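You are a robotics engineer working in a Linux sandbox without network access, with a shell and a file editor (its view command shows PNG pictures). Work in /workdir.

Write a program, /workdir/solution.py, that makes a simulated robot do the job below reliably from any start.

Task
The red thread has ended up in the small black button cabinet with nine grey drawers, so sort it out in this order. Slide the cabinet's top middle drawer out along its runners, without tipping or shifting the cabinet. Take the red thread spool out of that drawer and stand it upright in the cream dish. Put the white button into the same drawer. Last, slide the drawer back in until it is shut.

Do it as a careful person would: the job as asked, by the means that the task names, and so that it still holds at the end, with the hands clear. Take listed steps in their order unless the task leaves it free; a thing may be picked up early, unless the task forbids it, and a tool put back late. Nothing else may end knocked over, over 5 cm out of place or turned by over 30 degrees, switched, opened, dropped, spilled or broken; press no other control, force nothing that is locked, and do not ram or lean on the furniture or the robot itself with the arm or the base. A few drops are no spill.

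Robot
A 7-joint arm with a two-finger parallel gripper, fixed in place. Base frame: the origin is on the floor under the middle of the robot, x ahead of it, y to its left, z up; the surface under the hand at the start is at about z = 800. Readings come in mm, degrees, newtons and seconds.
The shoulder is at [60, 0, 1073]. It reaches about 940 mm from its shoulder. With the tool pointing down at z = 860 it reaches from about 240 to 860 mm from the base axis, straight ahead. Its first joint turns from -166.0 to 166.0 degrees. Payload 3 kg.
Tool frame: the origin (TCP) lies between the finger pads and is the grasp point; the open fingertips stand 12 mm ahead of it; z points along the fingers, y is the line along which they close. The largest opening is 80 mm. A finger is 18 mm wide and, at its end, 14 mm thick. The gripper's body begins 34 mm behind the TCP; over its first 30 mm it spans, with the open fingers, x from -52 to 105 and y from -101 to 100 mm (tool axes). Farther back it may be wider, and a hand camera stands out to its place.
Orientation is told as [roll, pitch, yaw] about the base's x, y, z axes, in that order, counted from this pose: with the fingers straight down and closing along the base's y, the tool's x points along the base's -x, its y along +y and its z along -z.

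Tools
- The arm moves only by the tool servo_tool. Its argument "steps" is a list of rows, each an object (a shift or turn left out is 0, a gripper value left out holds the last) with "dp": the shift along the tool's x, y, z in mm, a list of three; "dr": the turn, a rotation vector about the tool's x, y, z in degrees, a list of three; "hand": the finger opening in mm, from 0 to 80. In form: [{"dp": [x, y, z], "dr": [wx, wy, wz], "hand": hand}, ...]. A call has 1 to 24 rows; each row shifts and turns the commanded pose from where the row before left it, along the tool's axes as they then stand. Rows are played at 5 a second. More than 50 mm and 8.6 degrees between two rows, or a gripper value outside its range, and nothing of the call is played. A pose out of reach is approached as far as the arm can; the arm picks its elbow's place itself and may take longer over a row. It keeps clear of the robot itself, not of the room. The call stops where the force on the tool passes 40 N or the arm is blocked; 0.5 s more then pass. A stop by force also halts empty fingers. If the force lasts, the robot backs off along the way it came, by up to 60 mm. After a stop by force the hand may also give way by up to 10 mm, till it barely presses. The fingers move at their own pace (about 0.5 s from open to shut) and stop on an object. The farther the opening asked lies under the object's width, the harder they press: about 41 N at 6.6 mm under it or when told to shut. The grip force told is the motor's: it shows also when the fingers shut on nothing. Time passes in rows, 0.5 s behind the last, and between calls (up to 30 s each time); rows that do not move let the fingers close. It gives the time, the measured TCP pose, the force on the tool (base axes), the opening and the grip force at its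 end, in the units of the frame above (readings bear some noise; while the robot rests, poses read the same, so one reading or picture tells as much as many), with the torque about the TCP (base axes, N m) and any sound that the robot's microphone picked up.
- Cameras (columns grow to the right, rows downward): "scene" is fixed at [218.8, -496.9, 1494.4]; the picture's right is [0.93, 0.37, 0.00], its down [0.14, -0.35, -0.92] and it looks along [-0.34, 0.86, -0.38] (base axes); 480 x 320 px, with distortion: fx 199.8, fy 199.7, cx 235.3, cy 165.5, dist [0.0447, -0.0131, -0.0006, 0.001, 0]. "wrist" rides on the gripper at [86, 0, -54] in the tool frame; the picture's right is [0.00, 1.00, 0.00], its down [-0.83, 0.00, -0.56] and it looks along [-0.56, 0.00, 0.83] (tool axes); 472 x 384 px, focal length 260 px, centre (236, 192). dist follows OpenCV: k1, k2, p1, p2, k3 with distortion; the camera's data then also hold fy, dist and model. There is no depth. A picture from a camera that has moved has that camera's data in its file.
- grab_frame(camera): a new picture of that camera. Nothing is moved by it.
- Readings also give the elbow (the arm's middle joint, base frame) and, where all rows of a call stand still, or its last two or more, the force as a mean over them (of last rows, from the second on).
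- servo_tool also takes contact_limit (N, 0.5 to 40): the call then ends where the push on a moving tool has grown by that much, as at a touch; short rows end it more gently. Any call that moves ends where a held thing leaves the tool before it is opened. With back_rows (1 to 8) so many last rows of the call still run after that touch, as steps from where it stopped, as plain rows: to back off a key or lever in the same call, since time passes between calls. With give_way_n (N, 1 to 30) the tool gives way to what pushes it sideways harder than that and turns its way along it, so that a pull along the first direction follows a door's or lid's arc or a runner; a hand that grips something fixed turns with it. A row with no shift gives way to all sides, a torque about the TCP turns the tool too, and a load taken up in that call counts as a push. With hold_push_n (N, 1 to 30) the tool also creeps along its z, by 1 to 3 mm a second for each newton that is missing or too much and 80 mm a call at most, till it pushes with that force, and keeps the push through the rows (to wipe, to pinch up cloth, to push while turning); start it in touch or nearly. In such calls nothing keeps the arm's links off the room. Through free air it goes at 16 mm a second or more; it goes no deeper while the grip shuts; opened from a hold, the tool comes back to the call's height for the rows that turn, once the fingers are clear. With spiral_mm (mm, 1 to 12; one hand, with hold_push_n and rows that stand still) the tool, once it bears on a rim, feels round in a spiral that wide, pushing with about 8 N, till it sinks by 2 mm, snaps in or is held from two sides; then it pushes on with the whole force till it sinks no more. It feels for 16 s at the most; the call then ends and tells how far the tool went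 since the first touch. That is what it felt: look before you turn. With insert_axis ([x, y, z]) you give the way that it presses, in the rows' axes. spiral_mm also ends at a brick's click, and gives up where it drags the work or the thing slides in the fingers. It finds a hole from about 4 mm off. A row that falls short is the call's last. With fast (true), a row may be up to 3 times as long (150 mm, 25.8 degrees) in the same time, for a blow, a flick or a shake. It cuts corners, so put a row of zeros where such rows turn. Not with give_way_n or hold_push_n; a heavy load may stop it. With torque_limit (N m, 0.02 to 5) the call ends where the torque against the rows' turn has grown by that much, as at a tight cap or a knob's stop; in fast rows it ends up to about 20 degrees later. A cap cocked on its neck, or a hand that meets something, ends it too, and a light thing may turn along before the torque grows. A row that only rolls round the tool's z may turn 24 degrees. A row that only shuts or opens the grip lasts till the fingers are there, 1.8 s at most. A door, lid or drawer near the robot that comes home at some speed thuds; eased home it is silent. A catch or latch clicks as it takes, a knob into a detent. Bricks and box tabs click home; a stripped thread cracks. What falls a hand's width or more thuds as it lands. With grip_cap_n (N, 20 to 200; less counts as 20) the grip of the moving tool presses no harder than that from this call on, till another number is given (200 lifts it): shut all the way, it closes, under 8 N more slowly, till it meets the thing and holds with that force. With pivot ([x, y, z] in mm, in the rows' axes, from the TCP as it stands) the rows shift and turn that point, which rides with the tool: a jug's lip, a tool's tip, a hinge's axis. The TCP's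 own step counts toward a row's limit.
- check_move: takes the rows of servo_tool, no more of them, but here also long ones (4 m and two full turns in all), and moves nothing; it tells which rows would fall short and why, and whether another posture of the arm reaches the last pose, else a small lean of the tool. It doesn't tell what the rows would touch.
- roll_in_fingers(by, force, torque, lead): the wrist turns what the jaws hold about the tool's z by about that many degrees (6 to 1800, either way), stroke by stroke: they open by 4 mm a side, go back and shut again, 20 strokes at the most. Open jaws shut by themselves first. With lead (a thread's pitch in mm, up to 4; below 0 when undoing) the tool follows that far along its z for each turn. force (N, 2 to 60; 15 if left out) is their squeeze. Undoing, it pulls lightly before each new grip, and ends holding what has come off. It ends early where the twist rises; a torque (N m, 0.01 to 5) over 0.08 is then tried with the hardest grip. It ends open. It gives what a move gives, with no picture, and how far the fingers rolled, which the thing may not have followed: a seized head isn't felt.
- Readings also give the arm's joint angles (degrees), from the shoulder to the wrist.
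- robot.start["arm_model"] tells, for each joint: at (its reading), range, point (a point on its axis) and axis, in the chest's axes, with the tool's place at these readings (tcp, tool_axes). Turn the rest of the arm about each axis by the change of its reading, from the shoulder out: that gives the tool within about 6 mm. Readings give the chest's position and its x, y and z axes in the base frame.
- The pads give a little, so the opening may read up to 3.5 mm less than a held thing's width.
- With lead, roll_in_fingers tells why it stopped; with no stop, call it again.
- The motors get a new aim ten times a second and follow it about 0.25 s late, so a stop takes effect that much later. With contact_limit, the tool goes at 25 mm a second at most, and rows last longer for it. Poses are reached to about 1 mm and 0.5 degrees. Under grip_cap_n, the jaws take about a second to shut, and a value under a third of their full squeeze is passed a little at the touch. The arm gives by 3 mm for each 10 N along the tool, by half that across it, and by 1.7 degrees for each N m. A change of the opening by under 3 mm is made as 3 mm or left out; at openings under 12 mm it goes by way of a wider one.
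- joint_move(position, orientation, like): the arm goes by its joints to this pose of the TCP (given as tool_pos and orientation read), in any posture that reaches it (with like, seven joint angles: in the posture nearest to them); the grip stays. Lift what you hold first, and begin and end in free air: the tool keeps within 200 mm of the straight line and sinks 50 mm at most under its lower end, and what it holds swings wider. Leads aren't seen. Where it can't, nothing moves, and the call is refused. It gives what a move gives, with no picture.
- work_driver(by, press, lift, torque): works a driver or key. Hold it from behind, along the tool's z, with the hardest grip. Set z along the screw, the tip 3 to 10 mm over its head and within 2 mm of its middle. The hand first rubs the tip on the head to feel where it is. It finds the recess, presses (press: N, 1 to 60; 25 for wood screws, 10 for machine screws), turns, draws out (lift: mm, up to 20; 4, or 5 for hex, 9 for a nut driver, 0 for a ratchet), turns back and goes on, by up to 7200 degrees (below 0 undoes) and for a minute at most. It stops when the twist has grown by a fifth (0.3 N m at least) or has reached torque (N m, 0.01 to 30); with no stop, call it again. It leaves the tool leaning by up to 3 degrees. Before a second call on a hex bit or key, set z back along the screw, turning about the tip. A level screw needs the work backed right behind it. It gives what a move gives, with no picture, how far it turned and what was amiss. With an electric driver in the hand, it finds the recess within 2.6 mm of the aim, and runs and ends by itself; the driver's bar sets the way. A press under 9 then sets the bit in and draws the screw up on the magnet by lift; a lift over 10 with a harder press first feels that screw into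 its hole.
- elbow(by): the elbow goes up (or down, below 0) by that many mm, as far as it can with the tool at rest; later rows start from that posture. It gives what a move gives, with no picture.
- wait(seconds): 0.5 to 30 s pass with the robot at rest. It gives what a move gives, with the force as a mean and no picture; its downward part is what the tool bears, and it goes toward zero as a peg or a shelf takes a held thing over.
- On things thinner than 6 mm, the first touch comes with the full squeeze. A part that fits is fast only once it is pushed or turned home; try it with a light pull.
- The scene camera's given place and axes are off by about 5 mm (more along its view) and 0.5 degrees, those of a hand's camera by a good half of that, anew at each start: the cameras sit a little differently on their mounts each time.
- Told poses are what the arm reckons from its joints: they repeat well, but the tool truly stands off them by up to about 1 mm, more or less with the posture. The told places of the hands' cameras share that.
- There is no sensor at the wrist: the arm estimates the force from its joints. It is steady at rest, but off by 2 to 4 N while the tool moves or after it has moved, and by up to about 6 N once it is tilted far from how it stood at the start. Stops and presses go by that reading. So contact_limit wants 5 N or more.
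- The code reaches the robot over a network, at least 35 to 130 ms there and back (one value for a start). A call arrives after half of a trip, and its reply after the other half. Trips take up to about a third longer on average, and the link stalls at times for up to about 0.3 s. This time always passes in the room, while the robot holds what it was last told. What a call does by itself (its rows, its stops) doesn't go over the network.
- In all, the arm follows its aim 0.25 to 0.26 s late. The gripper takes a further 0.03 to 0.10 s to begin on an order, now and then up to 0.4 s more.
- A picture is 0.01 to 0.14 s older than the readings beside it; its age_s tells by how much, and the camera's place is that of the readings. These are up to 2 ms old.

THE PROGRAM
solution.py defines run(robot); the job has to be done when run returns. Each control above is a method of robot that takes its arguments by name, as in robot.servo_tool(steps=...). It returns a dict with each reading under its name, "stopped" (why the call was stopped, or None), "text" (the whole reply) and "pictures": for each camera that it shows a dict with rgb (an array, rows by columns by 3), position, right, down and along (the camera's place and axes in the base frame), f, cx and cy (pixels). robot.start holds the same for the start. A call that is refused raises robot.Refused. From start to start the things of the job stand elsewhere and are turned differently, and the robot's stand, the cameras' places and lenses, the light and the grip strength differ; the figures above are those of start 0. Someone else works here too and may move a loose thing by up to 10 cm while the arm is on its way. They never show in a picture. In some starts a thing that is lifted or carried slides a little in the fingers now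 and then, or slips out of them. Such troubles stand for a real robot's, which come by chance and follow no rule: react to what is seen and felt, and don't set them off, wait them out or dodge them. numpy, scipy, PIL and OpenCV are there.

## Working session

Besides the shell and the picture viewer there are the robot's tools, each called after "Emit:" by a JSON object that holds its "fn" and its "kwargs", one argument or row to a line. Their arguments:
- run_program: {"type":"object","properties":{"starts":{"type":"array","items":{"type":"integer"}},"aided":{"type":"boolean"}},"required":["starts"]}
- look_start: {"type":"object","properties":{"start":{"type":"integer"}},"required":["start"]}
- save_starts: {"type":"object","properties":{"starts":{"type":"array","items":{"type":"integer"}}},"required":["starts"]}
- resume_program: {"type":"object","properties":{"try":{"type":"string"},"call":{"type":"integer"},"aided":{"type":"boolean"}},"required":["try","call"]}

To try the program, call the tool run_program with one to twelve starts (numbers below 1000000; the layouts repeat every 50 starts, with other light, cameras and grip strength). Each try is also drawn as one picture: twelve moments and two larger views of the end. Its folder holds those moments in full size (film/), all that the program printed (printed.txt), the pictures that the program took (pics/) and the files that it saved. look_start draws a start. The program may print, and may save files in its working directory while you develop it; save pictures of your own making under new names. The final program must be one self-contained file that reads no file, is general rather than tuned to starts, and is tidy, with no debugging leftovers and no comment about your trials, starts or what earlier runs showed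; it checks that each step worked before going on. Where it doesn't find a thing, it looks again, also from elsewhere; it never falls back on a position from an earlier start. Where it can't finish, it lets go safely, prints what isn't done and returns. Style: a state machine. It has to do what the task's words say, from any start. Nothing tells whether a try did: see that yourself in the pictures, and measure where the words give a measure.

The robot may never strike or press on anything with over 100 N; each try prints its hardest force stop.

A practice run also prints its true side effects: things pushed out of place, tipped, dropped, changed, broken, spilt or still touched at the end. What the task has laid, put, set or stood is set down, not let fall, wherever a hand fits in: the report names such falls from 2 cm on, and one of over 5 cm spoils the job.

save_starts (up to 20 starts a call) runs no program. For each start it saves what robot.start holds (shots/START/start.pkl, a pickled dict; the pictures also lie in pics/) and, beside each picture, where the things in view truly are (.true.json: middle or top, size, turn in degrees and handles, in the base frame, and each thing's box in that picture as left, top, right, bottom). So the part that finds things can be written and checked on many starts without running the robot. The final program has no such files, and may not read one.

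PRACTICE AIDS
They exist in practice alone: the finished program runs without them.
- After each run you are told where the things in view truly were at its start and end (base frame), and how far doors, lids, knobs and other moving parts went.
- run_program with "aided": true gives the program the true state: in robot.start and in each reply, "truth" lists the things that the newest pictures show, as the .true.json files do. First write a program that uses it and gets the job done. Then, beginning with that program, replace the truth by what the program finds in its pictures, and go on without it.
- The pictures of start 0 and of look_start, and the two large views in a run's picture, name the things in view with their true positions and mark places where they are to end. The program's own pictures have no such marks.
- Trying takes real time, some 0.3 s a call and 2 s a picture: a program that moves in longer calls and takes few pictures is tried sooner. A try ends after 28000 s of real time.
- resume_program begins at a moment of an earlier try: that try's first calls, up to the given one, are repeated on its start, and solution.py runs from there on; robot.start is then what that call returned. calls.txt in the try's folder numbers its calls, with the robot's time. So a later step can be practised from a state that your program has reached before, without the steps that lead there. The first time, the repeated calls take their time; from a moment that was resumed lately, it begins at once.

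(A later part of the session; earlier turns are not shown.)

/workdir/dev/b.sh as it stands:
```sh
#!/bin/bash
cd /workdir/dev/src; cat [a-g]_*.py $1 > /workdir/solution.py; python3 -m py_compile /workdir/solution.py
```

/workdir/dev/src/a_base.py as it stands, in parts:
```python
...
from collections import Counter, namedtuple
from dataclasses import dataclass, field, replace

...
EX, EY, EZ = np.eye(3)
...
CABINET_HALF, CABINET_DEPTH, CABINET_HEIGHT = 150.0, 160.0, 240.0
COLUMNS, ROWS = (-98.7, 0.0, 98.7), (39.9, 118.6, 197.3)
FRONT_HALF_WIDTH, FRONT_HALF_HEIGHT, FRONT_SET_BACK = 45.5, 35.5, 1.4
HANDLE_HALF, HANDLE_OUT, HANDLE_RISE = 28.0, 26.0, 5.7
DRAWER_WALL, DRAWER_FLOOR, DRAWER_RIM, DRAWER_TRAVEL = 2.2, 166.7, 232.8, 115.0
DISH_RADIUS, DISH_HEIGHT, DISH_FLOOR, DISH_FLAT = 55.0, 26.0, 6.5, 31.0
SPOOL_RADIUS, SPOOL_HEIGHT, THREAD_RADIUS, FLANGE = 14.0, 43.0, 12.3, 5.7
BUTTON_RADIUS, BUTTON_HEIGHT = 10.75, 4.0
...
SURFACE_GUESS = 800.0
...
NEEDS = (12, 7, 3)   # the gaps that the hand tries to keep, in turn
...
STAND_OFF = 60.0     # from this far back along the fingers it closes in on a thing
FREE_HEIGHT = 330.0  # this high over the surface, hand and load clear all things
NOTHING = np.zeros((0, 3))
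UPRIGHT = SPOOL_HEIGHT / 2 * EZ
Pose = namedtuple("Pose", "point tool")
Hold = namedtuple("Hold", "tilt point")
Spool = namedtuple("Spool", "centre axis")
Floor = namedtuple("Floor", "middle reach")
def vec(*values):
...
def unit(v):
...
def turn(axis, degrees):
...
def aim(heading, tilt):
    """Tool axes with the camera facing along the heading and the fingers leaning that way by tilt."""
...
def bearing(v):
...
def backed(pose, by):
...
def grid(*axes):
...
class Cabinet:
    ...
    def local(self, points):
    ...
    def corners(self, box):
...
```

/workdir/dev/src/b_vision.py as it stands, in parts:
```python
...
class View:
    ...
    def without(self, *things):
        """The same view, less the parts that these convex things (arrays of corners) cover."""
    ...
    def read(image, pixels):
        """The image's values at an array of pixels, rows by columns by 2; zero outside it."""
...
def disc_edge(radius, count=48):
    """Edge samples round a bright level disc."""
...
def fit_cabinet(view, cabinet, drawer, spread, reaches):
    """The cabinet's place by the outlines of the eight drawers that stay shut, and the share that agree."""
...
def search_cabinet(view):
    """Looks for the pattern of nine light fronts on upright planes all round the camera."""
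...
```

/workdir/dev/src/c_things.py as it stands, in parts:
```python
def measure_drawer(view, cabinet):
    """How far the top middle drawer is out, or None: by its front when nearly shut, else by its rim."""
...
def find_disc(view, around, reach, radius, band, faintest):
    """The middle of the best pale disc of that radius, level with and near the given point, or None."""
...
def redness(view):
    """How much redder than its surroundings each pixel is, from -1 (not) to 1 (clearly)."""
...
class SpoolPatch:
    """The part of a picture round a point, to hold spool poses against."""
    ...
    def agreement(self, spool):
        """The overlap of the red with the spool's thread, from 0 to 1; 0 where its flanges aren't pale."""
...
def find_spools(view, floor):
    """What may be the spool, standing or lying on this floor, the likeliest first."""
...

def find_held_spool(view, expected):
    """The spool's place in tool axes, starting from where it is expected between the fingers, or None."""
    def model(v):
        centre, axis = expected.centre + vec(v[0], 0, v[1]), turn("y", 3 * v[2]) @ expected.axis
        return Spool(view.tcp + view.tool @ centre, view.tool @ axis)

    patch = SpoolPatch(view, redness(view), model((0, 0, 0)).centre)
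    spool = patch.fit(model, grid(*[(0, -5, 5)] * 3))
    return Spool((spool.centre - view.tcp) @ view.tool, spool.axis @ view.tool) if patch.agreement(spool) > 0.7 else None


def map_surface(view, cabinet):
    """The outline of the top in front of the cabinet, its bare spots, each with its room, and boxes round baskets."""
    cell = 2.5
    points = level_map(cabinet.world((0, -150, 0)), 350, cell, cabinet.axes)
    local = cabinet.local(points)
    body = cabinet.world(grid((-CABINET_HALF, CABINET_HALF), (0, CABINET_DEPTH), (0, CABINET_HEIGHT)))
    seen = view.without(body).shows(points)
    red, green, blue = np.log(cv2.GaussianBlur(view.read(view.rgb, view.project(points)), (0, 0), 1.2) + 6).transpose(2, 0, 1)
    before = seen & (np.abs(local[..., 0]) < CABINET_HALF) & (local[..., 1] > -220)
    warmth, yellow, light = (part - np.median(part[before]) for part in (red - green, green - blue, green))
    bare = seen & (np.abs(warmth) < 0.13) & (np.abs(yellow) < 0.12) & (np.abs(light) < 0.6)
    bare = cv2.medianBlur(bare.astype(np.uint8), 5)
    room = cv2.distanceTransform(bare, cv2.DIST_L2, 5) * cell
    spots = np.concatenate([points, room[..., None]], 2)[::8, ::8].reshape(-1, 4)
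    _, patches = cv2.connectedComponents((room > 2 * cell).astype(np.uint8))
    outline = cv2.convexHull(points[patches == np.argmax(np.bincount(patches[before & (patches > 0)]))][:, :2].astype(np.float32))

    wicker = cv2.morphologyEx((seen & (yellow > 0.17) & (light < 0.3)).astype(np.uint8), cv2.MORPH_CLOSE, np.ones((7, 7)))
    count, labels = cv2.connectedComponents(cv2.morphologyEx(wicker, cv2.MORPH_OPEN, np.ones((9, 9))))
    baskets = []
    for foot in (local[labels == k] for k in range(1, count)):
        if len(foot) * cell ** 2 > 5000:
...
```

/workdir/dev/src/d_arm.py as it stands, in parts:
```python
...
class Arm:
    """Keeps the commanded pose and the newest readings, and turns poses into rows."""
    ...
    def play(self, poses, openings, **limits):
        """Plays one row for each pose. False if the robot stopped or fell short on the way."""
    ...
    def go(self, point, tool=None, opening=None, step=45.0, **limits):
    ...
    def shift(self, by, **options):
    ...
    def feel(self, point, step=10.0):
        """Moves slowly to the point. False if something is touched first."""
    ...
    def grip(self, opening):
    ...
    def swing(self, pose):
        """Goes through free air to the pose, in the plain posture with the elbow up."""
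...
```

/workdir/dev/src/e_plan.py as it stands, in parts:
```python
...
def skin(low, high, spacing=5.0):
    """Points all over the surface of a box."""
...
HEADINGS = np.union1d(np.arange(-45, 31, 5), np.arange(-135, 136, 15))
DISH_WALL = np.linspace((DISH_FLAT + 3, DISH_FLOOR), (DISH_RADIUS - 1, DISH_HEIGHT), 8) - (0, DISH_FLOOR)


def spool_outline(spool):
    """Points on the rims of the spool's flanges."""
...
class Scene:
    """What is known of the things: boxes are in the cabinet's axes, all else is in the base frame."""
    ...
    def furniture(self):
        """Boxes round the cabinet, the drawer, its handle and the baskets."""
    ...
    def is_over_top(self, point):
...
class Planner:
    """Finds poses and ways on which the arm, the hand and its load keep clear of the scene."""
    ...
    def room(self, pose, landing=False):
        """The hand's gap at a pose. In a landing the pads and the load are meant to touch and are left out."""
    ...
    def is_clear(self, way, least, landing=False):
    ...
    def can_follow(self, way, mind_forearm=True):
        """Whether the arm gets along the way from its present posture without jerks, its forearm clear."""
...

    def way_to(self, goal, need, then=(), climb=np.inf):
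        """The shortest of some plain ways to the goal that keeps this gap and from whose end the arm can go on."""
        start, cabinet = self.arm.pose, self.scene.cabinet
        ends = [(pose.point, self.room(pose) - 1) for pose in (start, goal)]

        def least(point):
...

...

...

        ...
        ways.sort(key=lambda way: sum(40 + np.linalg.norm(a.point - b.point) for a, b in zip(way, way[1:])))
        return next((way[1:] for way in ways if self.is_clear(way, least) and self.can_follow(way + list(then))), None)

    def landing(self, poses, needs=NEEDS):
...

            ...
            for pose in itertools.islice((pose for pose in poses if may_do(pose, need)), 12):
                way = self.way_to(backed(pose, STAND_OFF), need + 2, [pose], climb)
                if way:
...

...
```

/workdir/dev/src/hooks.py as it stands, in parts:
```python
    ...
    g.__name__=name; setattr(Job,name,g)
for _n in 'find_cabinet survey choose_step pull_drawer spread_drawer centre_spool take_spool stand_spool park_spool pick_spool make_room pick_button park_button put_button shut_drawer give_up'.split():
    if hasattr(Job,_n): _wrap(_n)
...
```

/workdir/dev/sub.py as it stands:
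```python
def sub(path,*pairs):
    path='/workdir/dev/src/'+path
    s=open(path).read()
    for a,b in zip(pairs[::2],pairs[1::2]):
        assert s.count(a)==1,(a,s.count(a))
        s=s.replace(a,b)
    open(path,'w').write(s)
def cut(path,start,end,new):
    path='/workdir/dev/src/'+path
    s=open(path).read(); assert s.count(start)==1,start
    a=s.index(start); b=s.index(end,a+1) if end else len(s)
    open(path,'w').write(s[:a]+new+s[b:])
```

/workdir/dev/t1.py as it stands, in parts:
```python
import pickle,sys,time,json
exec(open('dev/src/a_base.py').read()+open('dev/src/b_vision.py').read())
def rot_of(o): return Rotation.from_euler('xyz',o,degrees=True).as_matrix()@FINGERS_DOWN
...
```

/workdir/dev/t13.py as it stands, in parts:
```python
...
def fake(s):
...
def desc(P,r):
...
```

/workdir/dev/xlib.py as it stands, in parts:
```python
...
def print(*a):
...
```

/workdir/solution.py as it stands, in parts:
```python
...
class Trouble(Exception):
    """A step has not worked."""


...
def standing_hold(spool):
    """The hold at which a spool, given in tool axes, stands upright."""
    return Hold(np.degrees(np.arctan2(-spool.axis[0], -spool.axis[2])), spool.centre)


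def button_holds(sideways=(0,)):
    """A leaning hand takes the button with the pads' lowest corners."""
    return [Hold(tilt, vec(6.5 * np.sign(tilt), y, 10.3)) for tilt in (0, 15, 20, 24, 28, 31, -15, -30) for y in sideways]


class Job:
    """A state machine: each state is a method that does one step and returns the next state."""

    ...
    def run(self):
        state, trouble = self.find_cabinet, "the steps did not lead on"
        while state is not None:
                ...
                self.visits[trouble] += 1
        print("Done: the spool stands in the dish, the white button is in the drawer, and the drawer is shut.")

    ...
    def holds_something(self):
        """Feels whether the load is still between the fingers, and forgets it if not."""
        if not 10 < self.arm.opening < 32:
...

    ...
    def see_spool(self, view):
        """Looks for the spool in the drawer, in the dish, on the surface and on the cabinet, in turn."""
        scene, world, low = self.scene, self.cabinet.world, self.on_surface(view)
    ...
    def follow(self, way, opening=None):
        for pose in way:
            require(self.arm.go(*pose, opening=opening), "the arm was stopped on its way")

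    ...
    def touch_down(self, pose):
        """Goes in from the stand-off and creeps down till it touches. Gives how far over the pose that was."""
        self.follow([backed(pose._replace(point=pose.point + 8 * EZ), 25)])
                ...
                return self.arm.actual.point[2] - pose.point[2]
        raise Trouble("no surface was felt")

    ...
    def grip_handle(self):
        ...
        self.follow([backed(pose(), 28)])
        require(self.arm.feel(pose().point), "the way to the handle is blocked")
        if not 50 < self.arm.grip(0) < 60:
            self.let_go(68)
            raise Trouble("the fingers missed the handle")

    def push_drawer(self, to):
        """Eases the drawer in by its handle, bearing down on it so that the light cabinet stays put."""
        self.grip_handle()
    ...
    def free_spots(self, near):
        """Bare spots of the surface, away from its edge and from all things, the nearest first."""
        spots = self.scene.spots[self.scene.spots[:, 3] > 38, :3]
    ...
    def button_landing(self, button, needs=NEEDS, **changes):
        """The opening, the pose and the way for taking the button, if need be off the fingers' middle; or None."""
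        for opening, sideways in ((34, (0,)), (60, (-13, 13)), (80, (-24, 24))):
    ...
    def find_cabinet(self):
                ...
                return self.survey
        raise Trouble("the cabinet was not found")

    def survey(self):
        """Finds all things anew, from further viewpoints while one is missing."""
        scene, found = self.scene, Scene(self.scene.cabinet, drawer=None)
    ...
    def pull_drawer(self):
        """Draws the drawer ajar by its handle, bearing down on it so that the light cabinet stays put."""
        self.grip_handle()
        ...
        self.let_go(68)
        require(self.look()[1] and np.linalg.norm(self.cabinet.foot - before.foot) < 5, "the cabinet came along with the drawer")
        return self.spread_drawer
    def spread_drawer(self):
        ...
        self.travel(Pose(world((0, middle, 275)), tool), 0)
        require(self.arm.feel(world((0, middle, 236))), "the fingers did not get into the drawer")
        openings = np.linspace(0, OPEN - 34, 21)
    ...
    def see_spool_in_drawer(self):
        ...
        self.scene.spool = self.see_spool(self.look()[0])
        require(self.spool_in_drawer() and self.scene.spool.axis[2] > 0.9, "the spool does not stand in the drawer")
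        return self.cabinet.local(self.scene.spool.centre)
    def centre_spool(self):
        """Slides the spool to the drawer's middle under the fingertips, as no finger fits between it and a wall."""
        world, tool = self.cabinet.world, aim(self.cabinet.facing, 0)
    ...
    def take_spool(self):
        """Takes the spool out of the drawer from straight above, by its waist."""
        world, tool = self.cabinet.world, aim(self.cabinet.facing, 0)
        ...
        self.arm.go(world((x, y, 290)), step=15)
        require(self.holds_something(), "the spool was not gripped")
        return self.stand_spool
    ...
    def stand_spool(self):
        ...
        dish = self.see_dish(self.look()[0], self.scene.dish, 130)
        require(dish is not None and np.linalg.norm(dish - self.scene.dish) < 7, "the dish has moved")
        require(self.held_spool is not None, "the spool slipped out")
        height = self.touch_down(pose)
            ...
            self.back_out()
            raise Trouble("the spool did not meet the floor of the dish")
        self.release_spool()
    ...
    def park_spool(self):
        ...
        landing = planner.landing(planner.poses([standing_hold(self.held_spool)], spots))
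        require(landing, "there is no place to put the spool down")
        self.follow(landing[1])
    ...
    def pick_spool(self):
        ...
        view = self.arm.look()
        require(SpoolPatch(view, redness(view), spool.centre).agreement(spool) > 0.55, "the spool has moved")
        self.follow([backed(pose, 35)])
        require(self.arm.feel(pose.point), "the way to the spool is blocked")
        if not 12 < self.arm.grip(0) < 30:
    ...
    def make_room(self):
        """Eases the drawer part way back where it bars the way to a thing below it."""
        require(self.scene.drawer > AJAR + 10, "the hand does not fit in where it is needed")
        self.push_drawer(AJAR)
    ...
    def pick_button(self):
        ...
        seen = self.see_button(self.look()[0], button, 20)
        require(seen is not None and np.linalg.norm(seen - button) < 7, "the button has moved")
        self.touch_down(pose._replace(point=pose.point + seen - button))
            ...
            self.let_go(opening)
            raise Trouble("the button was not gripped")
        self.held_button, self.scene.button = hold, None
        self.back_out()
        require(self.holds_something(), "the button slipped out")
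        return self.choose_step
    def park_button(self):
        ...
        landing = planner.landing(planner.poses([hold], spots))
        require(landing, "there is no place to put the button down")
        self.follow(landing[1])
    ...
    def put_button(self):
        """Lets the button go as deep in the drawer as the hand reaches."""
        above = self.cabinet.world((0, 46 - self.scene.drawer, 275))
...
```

```bash
cd /workdir && cat > dev/src/f_job.py <<'EOF'
# ---------------------------------------------------------------- the job

# Where the hand looks from: its place in the cabinet's axes, its heading from straight on, its tilt.
OVERVIEW, DRAWER_VIEW = ((0, -185, 350), 0, -8), ((0, -45, 310), 0, 0)
VIEWPOINTS = (OVERVIEW, DRAWER_VIEW, ((-110, -190, 300), -25, -5), ((130, -190, 300), 20, -5), ((0, -20, 370), 0, 10))
SHUT, AJAR, OPEN = 1.5, 44.0, 110.0
DEEPEST = 199.7  # the lowest that the tool gets in the drawer, with the hand's body just over its walls
PAD_MIDDLE = vec(0, 0, 3.5)


class Trouble(Exception):
    """A step has not worked."""


def require(condition, trouble):
    if not condition:
        raise Trouble(trouble)


def stands(spool):
    return spool is not None and spool.axis[2] > 0.9


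def standing_hold(spool):
    """The hold at which a spool, given in tool axes, stands upright."""
    return Hold(np.degrees(np.arctan2(-spool.axis[0], -spool.axis[2])), spool.centre)


def button_holds(sideways):
    """A leaning hand takes the button with the pads' lowest corners."""
    tilts = (0, 15, 20, 24, 28, 31, -15, -30)
    return [Hold(tilt, vec(6.5 * np.sign(tilt), y, 10.3)) for tilt in tilts for y in sideways]


class Job:
    """A state machine: each state is a method that does one step and returns the next state."""

    def __init__(self, robot):
        self.arm, self.setbacks = Arm(robot), (Trouble, robot.Refused)
        self.scene = None
        self.held_spool = None     # the spool in tool axes, while it is held
        self.held_button = None    # the hold on the button, while it is held
        self.spool_astray = False  # whether the spool may be outside the drawer
        self.button_inside = False
        self.visits, self.troubles = Counter(), Counter()

    def run(self):
        state, trouble = self.find_cabinet, "the steps did not lead on"
        while state is not None:
            self.visits[state] += 1
            if self.visits[state] > (50 if state in (self.survey, self.choose_step) else 8) or self.troubles[trouble] > 3:
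                state = self.give_up
                print(f"Stopping, as {trouble}.")
            try:
                state = state()
            except self.setbacks as why:
                state, trouble = self.survey if self.scene else self.find_cabinet, str(why)
                self.troubles[trouble] += 1

    # ---- what is known

    @property
    def cabinet(self):
        return self.scene.cabinet

    def drawer_is_out(self):
        return self.scene.drawer > AJAR + 10

    def spool_in_drawer(self):
        if self.scene.spool is None:
            return False
        x, _, z = self.cabinet.local(self.scene.spool.centre)
        return abs(x) < FRONT_HALF_WIDTH and DRAWER_FLOOR < z < DRAWER_RIM

    def spool_in_dish(self):
        spool, dish = self.scene.spool, self.scene.dish
        return stands(spool) and dish is not None and np.linalg.norm(spool.centre - UPRIGHT - dish) < DISH_FLAT - 6

    def load(self):
        if self.held_spool is not None:
            return spool_outline(self.held_spool)
        return NOTHING if self.held_button is None else self.held_button.point + skin((-11, -11, -5), (11, 11, 5))

    def holds_something(self):
        """Feels whether the load is still between the fingers, and forgets it if not."""
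        if not 10 < self.arm.opening < 32:
            self.held_spool = self.held_button = None
        return self.held_spool is not None or self.held_button is not None

    # ---- looking

    def look(self):
        """A new view, and whether it shows the cabinet, whose place is then brought up to date."""
        view = self.arm.look()
        if self.holds_something():
            view = view.without(view.tcp + self.load() @ view.tool.T)
        cabinet, share = fit_cabinet(view, self.cabinet, self.scene.drawer, (8, 8, 4, 3), (6, 4, 2))
        if share > 0.65:
            self.scene.cabinet = cabinet
        return view, share > 0.65

    def on_surface(self, view):
        return view.without(*map(self.cabinet.corners, self.scene.furniture()))

    def see_dish(self, view, around, reach):
        rise = vec(0, 0, DISH_HEIGHT - 2 - DISH_FLOOR)
        around = vec(*around[:2], self.cabinet.foot[2] + DISH_FLOOR)
        rim = find_disc(self.on_surface(view), around + rise, reach, DISH_RADIUS, 5, 0.15)
        return None if rim is None else rim - rise

    def see_button(self, view, around, reach):
        scene = self.scene
        others = [] if scene.spool is None else [spool_outline(scene.spool)]
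        others += [] if scene.dish is None else [scene.dish + DISH_OUTLINE]
        around = vec(*around[:2], self.cabinet.foot[2] + BUTTON_HEIGHT / 2)
        button = find_disc(self.on_surface(view).without(*others), around, reach, BUTTON_RADIUS, 3.5, 0.3)
        return button if button is not None and scene.is_over_top(button) else None

    def see_button_inside(self, view):
        middle = self.cabinet.world((0, -self.scene.drawer / 2, DRAWER_FLOOR + BUTTON_HEIGHT / 2))
        return find_disc(view, middle, 58, BUTTON_RADIUS, 1.5, 0.1) is not None

    def see_spool(self, view):
        """Looks for the spool in the drawer, in the dish, on the surface and on the cabinet, in turn."""
        scene, world, spools = self.scene, self.cabinet.world, []
        if self.drawer_is_out():
            spools = find_spools(view, Floor(world((0, -scene.drawer / 2, DRAWER_FLOOR)), 55))
        if self.spool_astray:
            low = self.on_surface(view)
            if scene.dish is not None:
                spools = spools or find_spools(low, Floor(scene.dish, DISH_RADIUS - 10))
            spools = spools or [spool for spool in find_spools(low, Floor(world((0, -140, 0)), 340))
                                if scene.is_over_top(spool.centre)]
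            spools = spools or find_spools(view, Floor(world((0, CABINET_DEPTH / 2, CABINET_HEIGHT)), CABINET_HALF))
        return spools[0] if spools else None

    def see_spool_in_drawer(self):
        """The standing spool's place in the cabinet's axes, from where the hand is."""
        self.scene.spool = self.see_spool(self.look()[0])
        require(self.spool_in_drawer() and stands(self.scene.spool), "the spool does not stand in the drawer")
        return self.cabinet.local(self.scene.spool.centre)

    # ---- planning

    def planner(self, opening, load=None, **changes):
        return Planner(self.arm, replace(self.scene, **changes), opening, self.load() if load is None else load)

    def viewpoint(self, point, heading, tilt):
        return Pose(self.cabinet.world(point), aim(self.cabinet.facing + heading, tilt))

    def free_spots(self, near):
        """Bare spots of the surface, away from its edge and from all things, the nearest first."""
        spots = self.scene.spots[self.scene.spots[:, 3] > 38, :3]
        if self.scene.dish is not None:
            spots = spots[np.linalg.norm(spots - self.scene.dish, axis=1) > DISH_RADIUS + 35]
        return spots[np.argsort(np.linalg.norm(spots - near, axis=1))]

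    def dish_landing(self, held, needs):
        middle, facing = self.scene.dish + UPRIGHT, self.cabinet.facing
        places = [middle] + [middle + turn("z", facing + angle) @ (10, 0, 0) for angle in (180, 135, 225, 90, 270)]
        planner = self.planner(40, spool_outline(held), spool=None)
        return planner.landing(planner.poses([standing_hold(held)], places), needs)

    def button_landing(self, needs=NEEDS, **changes):
        """The opening, the pose and the way for taking the button, if need be off the fingers' middle; or None."""
        for opening, sideways in ((34, (0,)), (60, (-13, 13)), (80, (-24, 24))):
            planner = self.planner(opening, NOTHING, button=None, **changes)
            landing = planner.landing(planner.poses(button_holds(sideways), [self.scene.button]), needs)
            if landing:
                return opening, *landing
        return None

    def button_stays_in_reach(self):
        """Whether the hand will get at the button with the drawer out and the spool in the dish."""
        return bool(self.button_landing(NEEDS[:1], drawer=OPEN + 2, spool=Spool(self.scene.dish + UPRIGHT, EZ)))

    # ---- moving

    def follow(self, way, opening=None):
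        for pose in way:
            require(self.arm.go(*pose, opening=opening), "the arm was stopped on its way")

    def travel(self, goal, opening):
        """Goes to a pose in the open, if need be by way of a new posture. An empty hand takes this opening."""
        opening = None if self.holds_something() else opening
        planner = self.planner(max(opening or 0, self.arm.opening))
        way = planner.best_way(goal)
        if way is None:
            x, y, z = self.cabinet.local(self.arm.pose.point)
            above = Pose(self.cabinet.world((x, y, max(z, FREE_HEIGHT))), self.arm.pose.tool)
            for pose in next(planner.clear_ways(above, NEEDS[-1]), []):
                self.arm.go(*pose, step=20)
            require(self.cabinet.local(self.arm.pose.point)[2] > DRAWER_FLOOR, "the hand found no way up")
            self.arm.swing(self.viewpoint(*OVERVIEW))
            way = planner.best_way(goal)
        require(way, "the hand found no way")
        self.follow(way, opening)

    def touch_down(self, pose):
        """Goes in from the stand-off and creeps down till it touches. Gives how far over the pose that was."""
        self.follow([backed(pose._replace(point=pose.point + 8 * EZ), 25)])
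        for height, step in ((8, 10), (4, 2), (-11, 0.7)):
            if not self.arm.feel(pose.point + height * EZ, step):
                return self.arm.actual.point[2] - pose.point[2]
        raise Trouble("no surface was felt")

    def back_out(self):
        self.arm.shift(6 * EZ)
        self.arm.go(*backed(self.arm.pose, STAND_OFF - 5), step=20)

    def let_go(self, opening):
        self.arm.grip(opening)
        self.held_spool = self.held_button = None
        self.arm.go(*backed(self.arm.pose, STAND_OFF), step=20)

    def grip_handle(self):
        def pose():
            point = (0, -self.scene.drawer - 16, ROWS[2] + HANDLE_RISE)
            return Pose(self.cabinet.world(point), aim(self.cabinet.facing, 35))

        self.travel(backed(pose(), STAND_OFF), 68)
        self.look()
        self.follow([backed(pose(), 28)])
        require(self.arm.feel(pose().point), "the way to the handle is blocked")
        if not 50 < self.arm.grip(0) < 60:
            self.let_go(68)
            raise Trouble("the fingers missed the handle")

    def push_drawer(self, to):
        """Eases the drawer in by its handle, bearing down on it so that the light cabinet stays put."""
        self.grip_handle()
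        inward, way = self.cabinet.axes[:, 1], self.scene.drawer - to
        self.arm.shift(-2 * EZ)
        if self.arm.shift(max(way - 7, 0) * inward - 3.5 * EZ, step=4.5):
            self.arm.shift(min(way, 7) * inward, step=0.7)
        self.scene.drawer = max(to, 0)
        self.let_go(68)

    def grip_spool(self, pose, way, axis):
        """Goes along the way, sees that the spool is still there and lifts it; the axis is to point up later."""
        spool = self.scene.spool
        self.follow(way, 44)
        view = self.arm.look()
        require(SpoolPatch(view, redness(view), spool.centre).agreement(spool) > 0.5, "the spool has moved")
        self.follow([backed(pose, 35)])
        require(self.arm.feel(pose.point), "the way to the spool is blocked")
        if not 12 < self.arm.grip(0) < 30:
            self.let_go(44)
            raise Trouble("the spool was not gripped")
        self.held_spool, self.scene.spool = Spool((spool.centre - pose.point) @ pose.tool, axis @ pose.tool), None
        self.back_out()
        require(self.holds_something(), "the spool slipped out")

    def release_spool(self):
        point, tool = self.arm.actual
        self.scene.spool = Spool(point + tool @ self.held_spool.centre, tool @ self.held_spool.axis)
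        self.let_go(40)

    # ---- states

    def find_cabinet(self):
        outward = np.clip(bearing(self.arm.actual.point), -60, 60)
        for azimuth, heading in ((outward, 25), (outward, 70), (outward, -25), (60, 30), (0, 0), (-60, -30)):
            point = turn("z", azimuth) @ vec(430, 0, SURFACE_GUESS + 490)
            self.arm.swing(Pose(point, aim(azimuth + heading, 0)))
            found = search_cabinet(self.arm.look())
            if found:
                self.scene = Scene(*found)
                return self.survey
        raise Trouble("the cabinet was not found")

    def survey(self):
        """Finds all things anew, from further viewpoints while one is missing."""
        scene, drawer = self.scene, None
        for viewpoint in VIEWPOINTS:
            self.travel(self.viewpoint(*viewpoint), 80)
            if viewpoint is OVERVIEW and abs(self.arm.joints[2]) > 45:
                self.arm.swing(self.arm.pose)
            view, sees_cabinet = self.look()
            if viewpoint is OVERVIEW:
                if not sees_cabinet:
                    return self.find_cabinet
                scene.dish = scene.button = scene.spool = None
                scene.outline, scene.spots, baskets = map_surface(view, self.cabinet)
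                scene.baskets = baskets or scene.baskets
            measured = measure_drawer(view, self.cabinet) if drawer is None or viewpoint is DRAWER_VIEW else None
            if measured is not None:
                drawer = scene.drawer = measured
            missing = ["drawer"] * (drawer is None) + self.fill_in(view, viewpoint is DRAWER_VIEW)
            if not missing:
                return self.choose_step
        self.spool_astray |= "spool" in missing
        raise Trouble(f"the {missing[0]} was not found")

    def fill_in(self, view, over_drawer):
        """Looks in a view for the loose things whose places are wanted. Gives the names of those still missing."""
        scene, middle = self.scene, self.cabinet.world((0, -140, 0))
        wants_spool = self.held_spool is None and (self.spool_astray or self.drawer_is_out())
        if scene.dish is None:
            scene.dish = self.see_dish(view, middle, 260)
        if scene.spool is None and wants_spool:
            scene.spool = self.see_spool(view)
        if scene.button is None and self.held_button is None:
            scene.button = self.see_button(view, middle, 290)
            if over_drawer and self.drawer_is_out():
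                self.button_inside = self.see_button_inside(view)
        wants_button = self.held_button is None and not self.button_inside
        things = (("dish", scene.dish, True), ("spool", scene.spool, wants_spool), ("button", scene.button, wants_button))
        return [name for name, place, wanted in things if wanted and place is None]

    def choose_step(self):
        scene, is_open = self.scene, self.scene.drawer > OPEN - 12
        if self.held_spool is not None:
            return self.stand_spool
        if self.held_button is not None:
            return self.put_button if self.spool_in_dish() and is_open else self.park_button
        if scene.spool is not None and not self.spool_in_drawer() and not self.spool_in_dish():
            return self.pick_spool if stands(scene.spool) else self.pick_lying_spool
        if self.spool_in_dish() and self.button_inside:
            return self.shut_drawer if scene.drawer > SHUT else self.finish
        if not is_open:
            if not self.button_inside and self.visits[self.park_button] < 3 and not self.button_stays_in_reach():
                return self.pick_button
            return self.pull_drawer if scene.drawer < AJAR - 8 else self.spread_drawer
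        if self.spool_in_dish():
            return self.pick_button
        return self.take_spool if abs(self.cabinet.local(scene.spool.centre)[0]) < 6 else self.centre_spool

    def pull_drawer(self):
        """Draws the drawer ajar by its handle, bearing down on it so that the light cabinet stays put."""
        self.grip_handle()
        self.arm.shift(-4 * EZ)
        self.arm.shift((self.scene.drawer - AJAR) * self.cabinet.axes[:, 1], step=9)
        before, self.scene.drawer = self.cabinet.foot, AJAR
        self.let_go(68)
        require(self.look()[1] and np.linalg.norm(self.cabinet.foot - before) < 5, "the cabinet came along")
        return self.spread_drawer

    def spread_drawer(self):
        """Opens the fingers between the cabinet's face and the drawer's front, which can't tip or drag the cabinet."""
        world, tool = self.cabinet.world, aim(self.cabinet.facing - 90, 0)
        middle = max((DRAWER_WALL - self.scene.drawer) / 2, -21)
        self.travel(Pose(world((0, middle, 275)), tool), 0)
        require(self.arm.feel(world((0, middle, 236))), "the fingers did not get into the drawer")
        openings = np.linspace(0, OPEN - 34, 21)
        self.arm.play([Pose(world((0, -16.5 - opening / 2, 236)), tool) for opening in openings], openings)
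        self.scene.drawer = self.arm.opening + 34
        self.let_go(max(self.arm.opening - 8, 0))
        return self.survey

    def centre_spool(self):
        """Slides the spool to the drawer's middle under the fingertips, as no finger fits between it and a wall."""
        self.travel(self.viewpoint(*DRAWER_VIEW), 80)
        spool, drawer = self.see_spool_in_drawer(), self.scene.drawer
        way = (vec(0, -drawer / 2, 0) - spool) * (1, 1, 0)
        x, y, _ = np.clip(spool - 4 * unit(way), (-19.5, 15.5 - drawer, 0), (19.5, -13, 0))
        pose = Pose(self.cabinet.world((x, y, DRAWER_FLOOR + SPOOL_HEIGHT + 12)), aim(self.cabinet.facing, 0))
        self.travel(backed(pose, STAND_OFF), 0)
        on_top = abs(self.touch_down(pose)) < 4
        if on_top:
            self.arm.shift(-2 * EZ, step=0.7)
            self.arm.shift(self.cabinet.axes @ way, step=2)
            self.scene.spool = Spool(self.cabinet.world(spool + way), EZ)
        self.back_out()
        require(on_top, "the fingertips missed the spool")
        return self.take_spool

    def take_spool(self):
        """Takes the spool out of the drawer from straight above, by its waist."""
        y = np.clip(self.cabinet.local(self.scene.spool.centre)[1], 50 - self.scene.drawer, -40)
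        self.travel(self.viewpoint((0, y, 265), 0, 0), 36)
        x, y, _ = self.see_spool_in_drawer()
        if abs(x) > 3 or y > -36:
            return self.centre_spool
        world, tool, x = self.cabinet.world, aim(self.cabinet.facing, 0), np.clip(x, -1, 1)
        self.follow([Pose(world((x, y, 240)), tool)])
        if self.arm.feel(world((x, y, 219))):
            self.arm.grip(31)
            self.arm.feel(world((x, y, DEEPEST)), step=4)
        if self.cabinet.local(self.arm.actual.point)[2] < DEEPEST + 10 and 12 < self.arm.grip(0) < 30:
            self.held_spool = Spool((self.scene.spool.centre - self.arm.actual.point) @ tool * (1, 0, 1), -EZ)
            self.scene.spool, self.spool_astray = None, True
        self.arm.go(world((x, y, 290)), step=15)
        require(self.holds_something(), "the spool did not come out of the drawer")
        return self.stand_spool

    def stand_spool(self):
        """Stands the held spool in the dish; where this grip doesn't allow that, it is put down for a new one."""
        tilt = abs(standing_hold(self.held_spool).tilt)
        landing = tilt < 70 and self.dish_landing(self.held_spool, NEEDS if 8 < tilt < 40 else NEEDS[:2])
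        if not landing:
            return self.park_spool
        pose, way = landing
        self.follow(way)
        dish = self.see_dish(self.look()[0], self.scene.dish, 130)
        require(self.held_spool is not None, "the spool slipped out")
        require(dish is not None and np.linalg.norm(dish - self.scene.dish) < 7, "the dish has moved")
        missed = "the spool did not meet the floor of the dish"
        if not -4 < self.touch_down(pose) < 6 and self.troubles[missed] < 2:
            self.back_out()
            raise Trouble(missed)
        require(self.holds_something(), "the spool slipped out")
        self.release_spool()
        return self.survey

    def park_spool(self):
        """Stands the held spool on a bare spot, or lays it there if the hand can't lean so far."""
        planner, hold = self.planner(40), standing_hold(self.held_spool)
        spots = self.free_spots(self.cabinet.world((0, -205, 0)))
        landing = abs(hold.tilt) < 70 and planner.landing(planner.poses([hold], spots + UPRIGHT))
        if not landing and abs(hold.tilt) > 40:
            level = hold._replace(tilt=hold.tilt - 90 * np.sign(hold.tilt))
            landing = planner.landing(planner.poses([level], spots + SPOOL_RADIUS * EZ))
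        require(landing, "there is no place to put the spool down")
        self.follow(landing[1])
        self.touch_down(landing[0])
        require(self.holds_something(), "the spool slipped out")
        self.release_spool()
        if abs(hold.tilt) > 8:
            return self.survey
        self.scene.spool = self.see_spool(self.arm.look())
        require(stands(self.scene.spool), "the spool does not stand where it was put")
        return self.pick_spool

    def pick_spool(self):
        """Takes the standing spool with the hand leaning as much as the way into the dish needs."""
        planner = self.planner(44, spool=None)
        for need, tilt in itertools.product(NEEDS, (0, 15, 25, 35)):
            up = EZ @ aim(0, tilt)
            held = Spool(PAD_MIDDLE - 1.5 * up, up)
            if self.dish_landing(held, [need]):
                landing = planner.landing(planner.poses([standing_hold(held)], [self.scene.spool.centre]))
                if landing:
                    self.grip_spool(*landing, EZ)
                    return self.stand_spool
        return self.make_room

    def pick_lying_spool(self):
        """Takes a fallen spool leaning over one flange, so that a quarter turn stands it up; else by its waist."""
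        (centre, axis), planner = self.scene.spool, self.planner(44, spool=None)
        for tilts, reach in (((30, -45), (SPOOL_HEIGHT - FLANGE) / 2), ((0, 15, -15), 0.1)):
            poses = []
            for tilt, end in itertools.product(tilts, (axis, -axis)):
                tool = aim(bearing(-end if tilt > 0 else end), tilt)
                poses.append(Pose(centre + reach * end + 3 * EZ - tool @ PAD_MIDDLE, tool))
            landing = planner.landing(poses)
            if landing:
                self.grip_spool(*landing, axis * np.sign((landing[0].point - centre) @ axis))
                return self.stand_spool
        return self.make_room

    def make_room(self):
        """Eases the drawer part way back where it bars the way to a thing below it."""
        require(self.drawer_is_out(), "the hand does not fit in where it is needed")
        self.push_drawer(AJAR)
        return self.survey

    def pick_button(self):
        landing = self.button_landing()
        if landing is None:
            return self.make_room
        button, (opening, pose, way) = self.scene.button, landing
        self.follow(way, opening)
        seen = self.see_button(self.look()[0], button, 20)
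        require(seen is not None and np.linalg.norm(seen - button) < 7, "the button has moved")
        self.touch_down(pose._replace(point=pose.point + seen - button))
        self.arm.shift(0.5 * EZ)
        if not 17 < self.arm.grip(0) < 24:
            self.let_go(opening)
            raise Trouble("the button was not gripped")
        tilt = np.degrees(np.arctan2(-pose.tool[2, 0], -pose.tool[2, 2]))
        self.held_button, self.scene.button = Hold(tilt, (button - pose.point) @ pose.tool * (1, 0, 1)), None
        self.back_out()
        require(self.holds_something(), "the button slipped out")
        return self.choose_step

    def park_button(self):
        """Puts the button on a bare spot that the open drawer will leave in reach."""
        planner, later = self.planner(34), self.planner(34, NOTHING, drawer=OPEN + 2)
        spots = [spot + BUTTON_HEIGHT / 2 * EZ for spot in self.free_spots(self.arm.pose.point)
                 if later.room(Pose(spot + 12 * EZ, aim(self.cabinet.facing, 0)), landing=True) > NEEDS[0] + 2]
        landing = planner.landing(planner.poses([self.held_button], spots))
        require(landing, "there is no place to put the button down")
        self.follow(landing[1])
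        self.touch_down(landing[0])
        self.let_go(34)
        return self.survey

    def put_button(self):
        """Lets the button go as deep in the drawer as the hand reaches."""
        world, y = self.cabinet.world, 46 - self.scene.drawer
        self.travel(self.viewpoint((0, y, 275), 0, 0), None)
        self.follow([self.viewpoint((0, y, 225), 0, 0)])
        if self.arm.feel(world((0, y, DEEPEST + 4))):
            self.arm.feel(world((0, y, DEEPEST - 4)), step=2)
        self.let_go(27)
        return self.survey

    def shut_drawer(self):
        self.push_drawer(-1.5)
        return self.survey

    def finish(self):
        print("Done: the spool stands in the dish, the white button is in the drawer, and the drawer is shut.")

    def give_up(self):
        """Puts down what is held, withdraws the hand and tells what is left to do."""
        if self.scene is None:
            print("Not done: the whole job.")
            return
        with suppress(*self.setbacks):
            if self.holds_something():
                self.park_button() if self.held_button else self.park_spool()
        with suppress(*self.setbacks):
            self.travel(self.viewpoint(*OVERVIEW), 80)
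        steps = (("standing the spool in the dish", self.spool_in_dish()),
                 ("putting the white button into the drawer", self.button_inside),
                 ("shutting the drawer", self.scene.drawer <= SHUT))
        print("Not done, or not seen to be done: " + ", ".join(step for step, done in steps if not done) + ".")


def run(robot):
    Job(robot).run()
EOF
cat > /tmp/e.py <<'EOF'
exec(open('/workdir/dev/sub.py').read())
cut('c_things.py','def find_held_spool','def map_surface','')
sub('a_base.py','from dataclasses','from contextlib import suppress\nfrom dataclasses')
sub('e_plan.py','''- (0, DISH_FLOOR)
''','''- (0, DISH_FLOOR)
DISH_OUTLINE = np.vstack([disc_edge(DISH_RADIUS + 2)[:, 0] + DISH_HEIGHT * EZ, disc_edge(DISH_FLAT + 5)[:, 0]]) - DISH_FLOOR * EZ
''','''    def way_to(self, goal, need, then=(), climb=np.inf):
        """The shortest of some plain ways to the goal that keeps this gap and from whose end the arm can go on."""
''','''    def clear_ways(self, goal, need, climb=np.inf):
        """Those of some plain ways to the goal on which the hand keeps this gap, the shortest first."""
''','''        return next((way[1:] for way in ways if self.is_clear(way, least) and self.can_follow(way + list(then))), None)
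''','''        return (way[1:] for way in ways if self.is_clear(way, least))

    def way_to(self, goal, need, then=(), climb=np.inf):
        """The shortest clear way that the arm can follow and from whose end it can go on; or None."""
        ways = self.clear_ways(goal, need + 2, climb)
        return next((way for way in ways if self.can_follow([self.arm.pose, *way, *then])), None)

    def best_way(self, goal):
        return next(filter(None, (self.way_to(goal, need) for need in NEEDS)), None)
''','need + 2, [pose], climb','need, [pose], climb')
sub('hooks.py','park_spool pick_spool','park_spool pick_spool pick_lying_spool')
EOF
python3 /tmp/e.py && dev/b.sh hooks.py && cat > dev/t21.py <<'EOF'
exec(open('/workdir/dev/t13.py').read().split("if __name__=='__main__':\n  for s in")[0])
rng=np.random.default_rng(1)
for s in map(int,sys.argv[1:]):
    a,sc=fake(s); cab=sc.cabinet
    g=grid(np.arange(-140,150,20),np.arange(-240,-39,20),(0,)); sc.spots=np.c_[cab.world(g),np.full(len(g),50)]
    if sc.button is not None: sc.spots=sc.spots[np.linalg.norm(sc.spots[:,:3]-sc.button,axis=1)>50]
    J=Job.__new__(Job); J.arm=a; J.scene=sc; J.held_button=None
    for k in range(3):
        J.held_spool=None
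        while True:
            c=cab.world((rng.uniform(-150,150),rng.uniform(-260,-45),14))
            if np.linalg.norm((c-sc.dish)[:2])>80: break
        if k==2: c=sc.dish+14*EZ
        ang=rng.uniform(0,180); sc.spool=Spool(c,turn('z',ang)[:,0]); t0=time.time()
        o=f'{s} {cab.local(c)[:2].round()} a{ang:.0f}: '
        def gs(pose,way,axis):
            global o
            o+=desc(J.planner(44,spool=None),(pose,way))
            J.held_spool=Spool((c-pose.point)@pose.tool,axis@pose.tool)
        J.grip_spool=gs
        if J.pick_lying_spool()==J.stand_spool:
            sc.spool=None
            hold=standing_hold(J.held_spool); o+=f' -> {hold.tilt:.0f} '
            P=J.planner(40); spots=J.free_spots(cab.world((0,-205,0)))
            if abs(hold.tilt)<70:
                r=P.landing(P.poses([hold],spots+UPRIGHT)); o+=desc(P,r)
        print(o,f'{time.time()-t0:.0f}s',flush=True)
EOF
(timeout 500 python3 dev/t21.py 0 4 12 > /tmp/o1 &  timeout 500 python3 dev/t21.py 25 27 35 > /tmp/o2; wait); cat /tmp/o1 /tmp/o2
```

```text
0 [-107.  -56.] a56: h-34 t30 room 14 arm 31 n2 q456 [124 -96  16] -> -60 h-60 t-60 room 15 arm 23 n2 q456 [ 92  20 103] 0s
0 [-142.  -98.] a97: h7 t30 room 14 arm 68 n2 q456 [129 114   9] -> -60 h-60 t-60 room 15 arm 23 n2 q456 [ 92  20 103] 0s
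0 [  18. -133.] a55:  0s
4 [ -14. -231.] a73: h-17 t0 room 26 arm 116 n1 q456 [157  -1  16] -> 90  0s
4 [ -89. -204.] a135: h45 t30 room 14 arm 41 n1 q456 [154  88  30] -> -60 h-90 t-60 room 16 arm 50 n2 q456 [126  41  81] 0s
4 [  77. -120.] a177:  0s
12 [ 138. -104.] a97:  0s
12 [ -67. -225.] a175: h85 t-45 room 12 arm 129 n2 q456 [131 -73  50] -> 45 h5 t45 room 9 arm 90 n1 q456 [130 113  26] 2s
12 [ 108. -232.] a112: h22 t0 room 11 arm 58 n1 q456 [117   1  34] -> 90  0s
25 [  4. -56.] a26:  0s
25 [ 135. -193.] a76: h-14 t30 room 14 arm 49 n1 q456 [129  91  14] -> -60 h-75 t-60 room 17 arm 34 n2 q456 [98 26 98] 0s
25 [ -36. -141.] a99: h9 t15 room 4 arm 56 n2 q456 [140  40  12] -> -75  0s
27 [-142.  -98.] a97: h7 t30 room 14 arm 76 n2 q456 [120 109  -1] -> -60 h-90 t-60 room 17 arm 80 n2 q456 [88 42 90] 0s
27 [-51. -90.] a55: h-35 t30 room 14 arm 39 n2 q456 [121 -88  11] -> -60 h-90 t-60 room 17 arm 80 n2 q456 [88 42 90] 0s
27 [  -3. -228.] a50: h-40 t0 room 11 arm 113 n1 q456 [138   0  24] -> 90  0s
35 [ -4. -49.] a173:  0s
35 [  67. -144.] a50:  0s
35 [  41. -226.] a93: h3 t0 room 11 arm 78 n1 q456 [151   2  19] -> 90  0s
```

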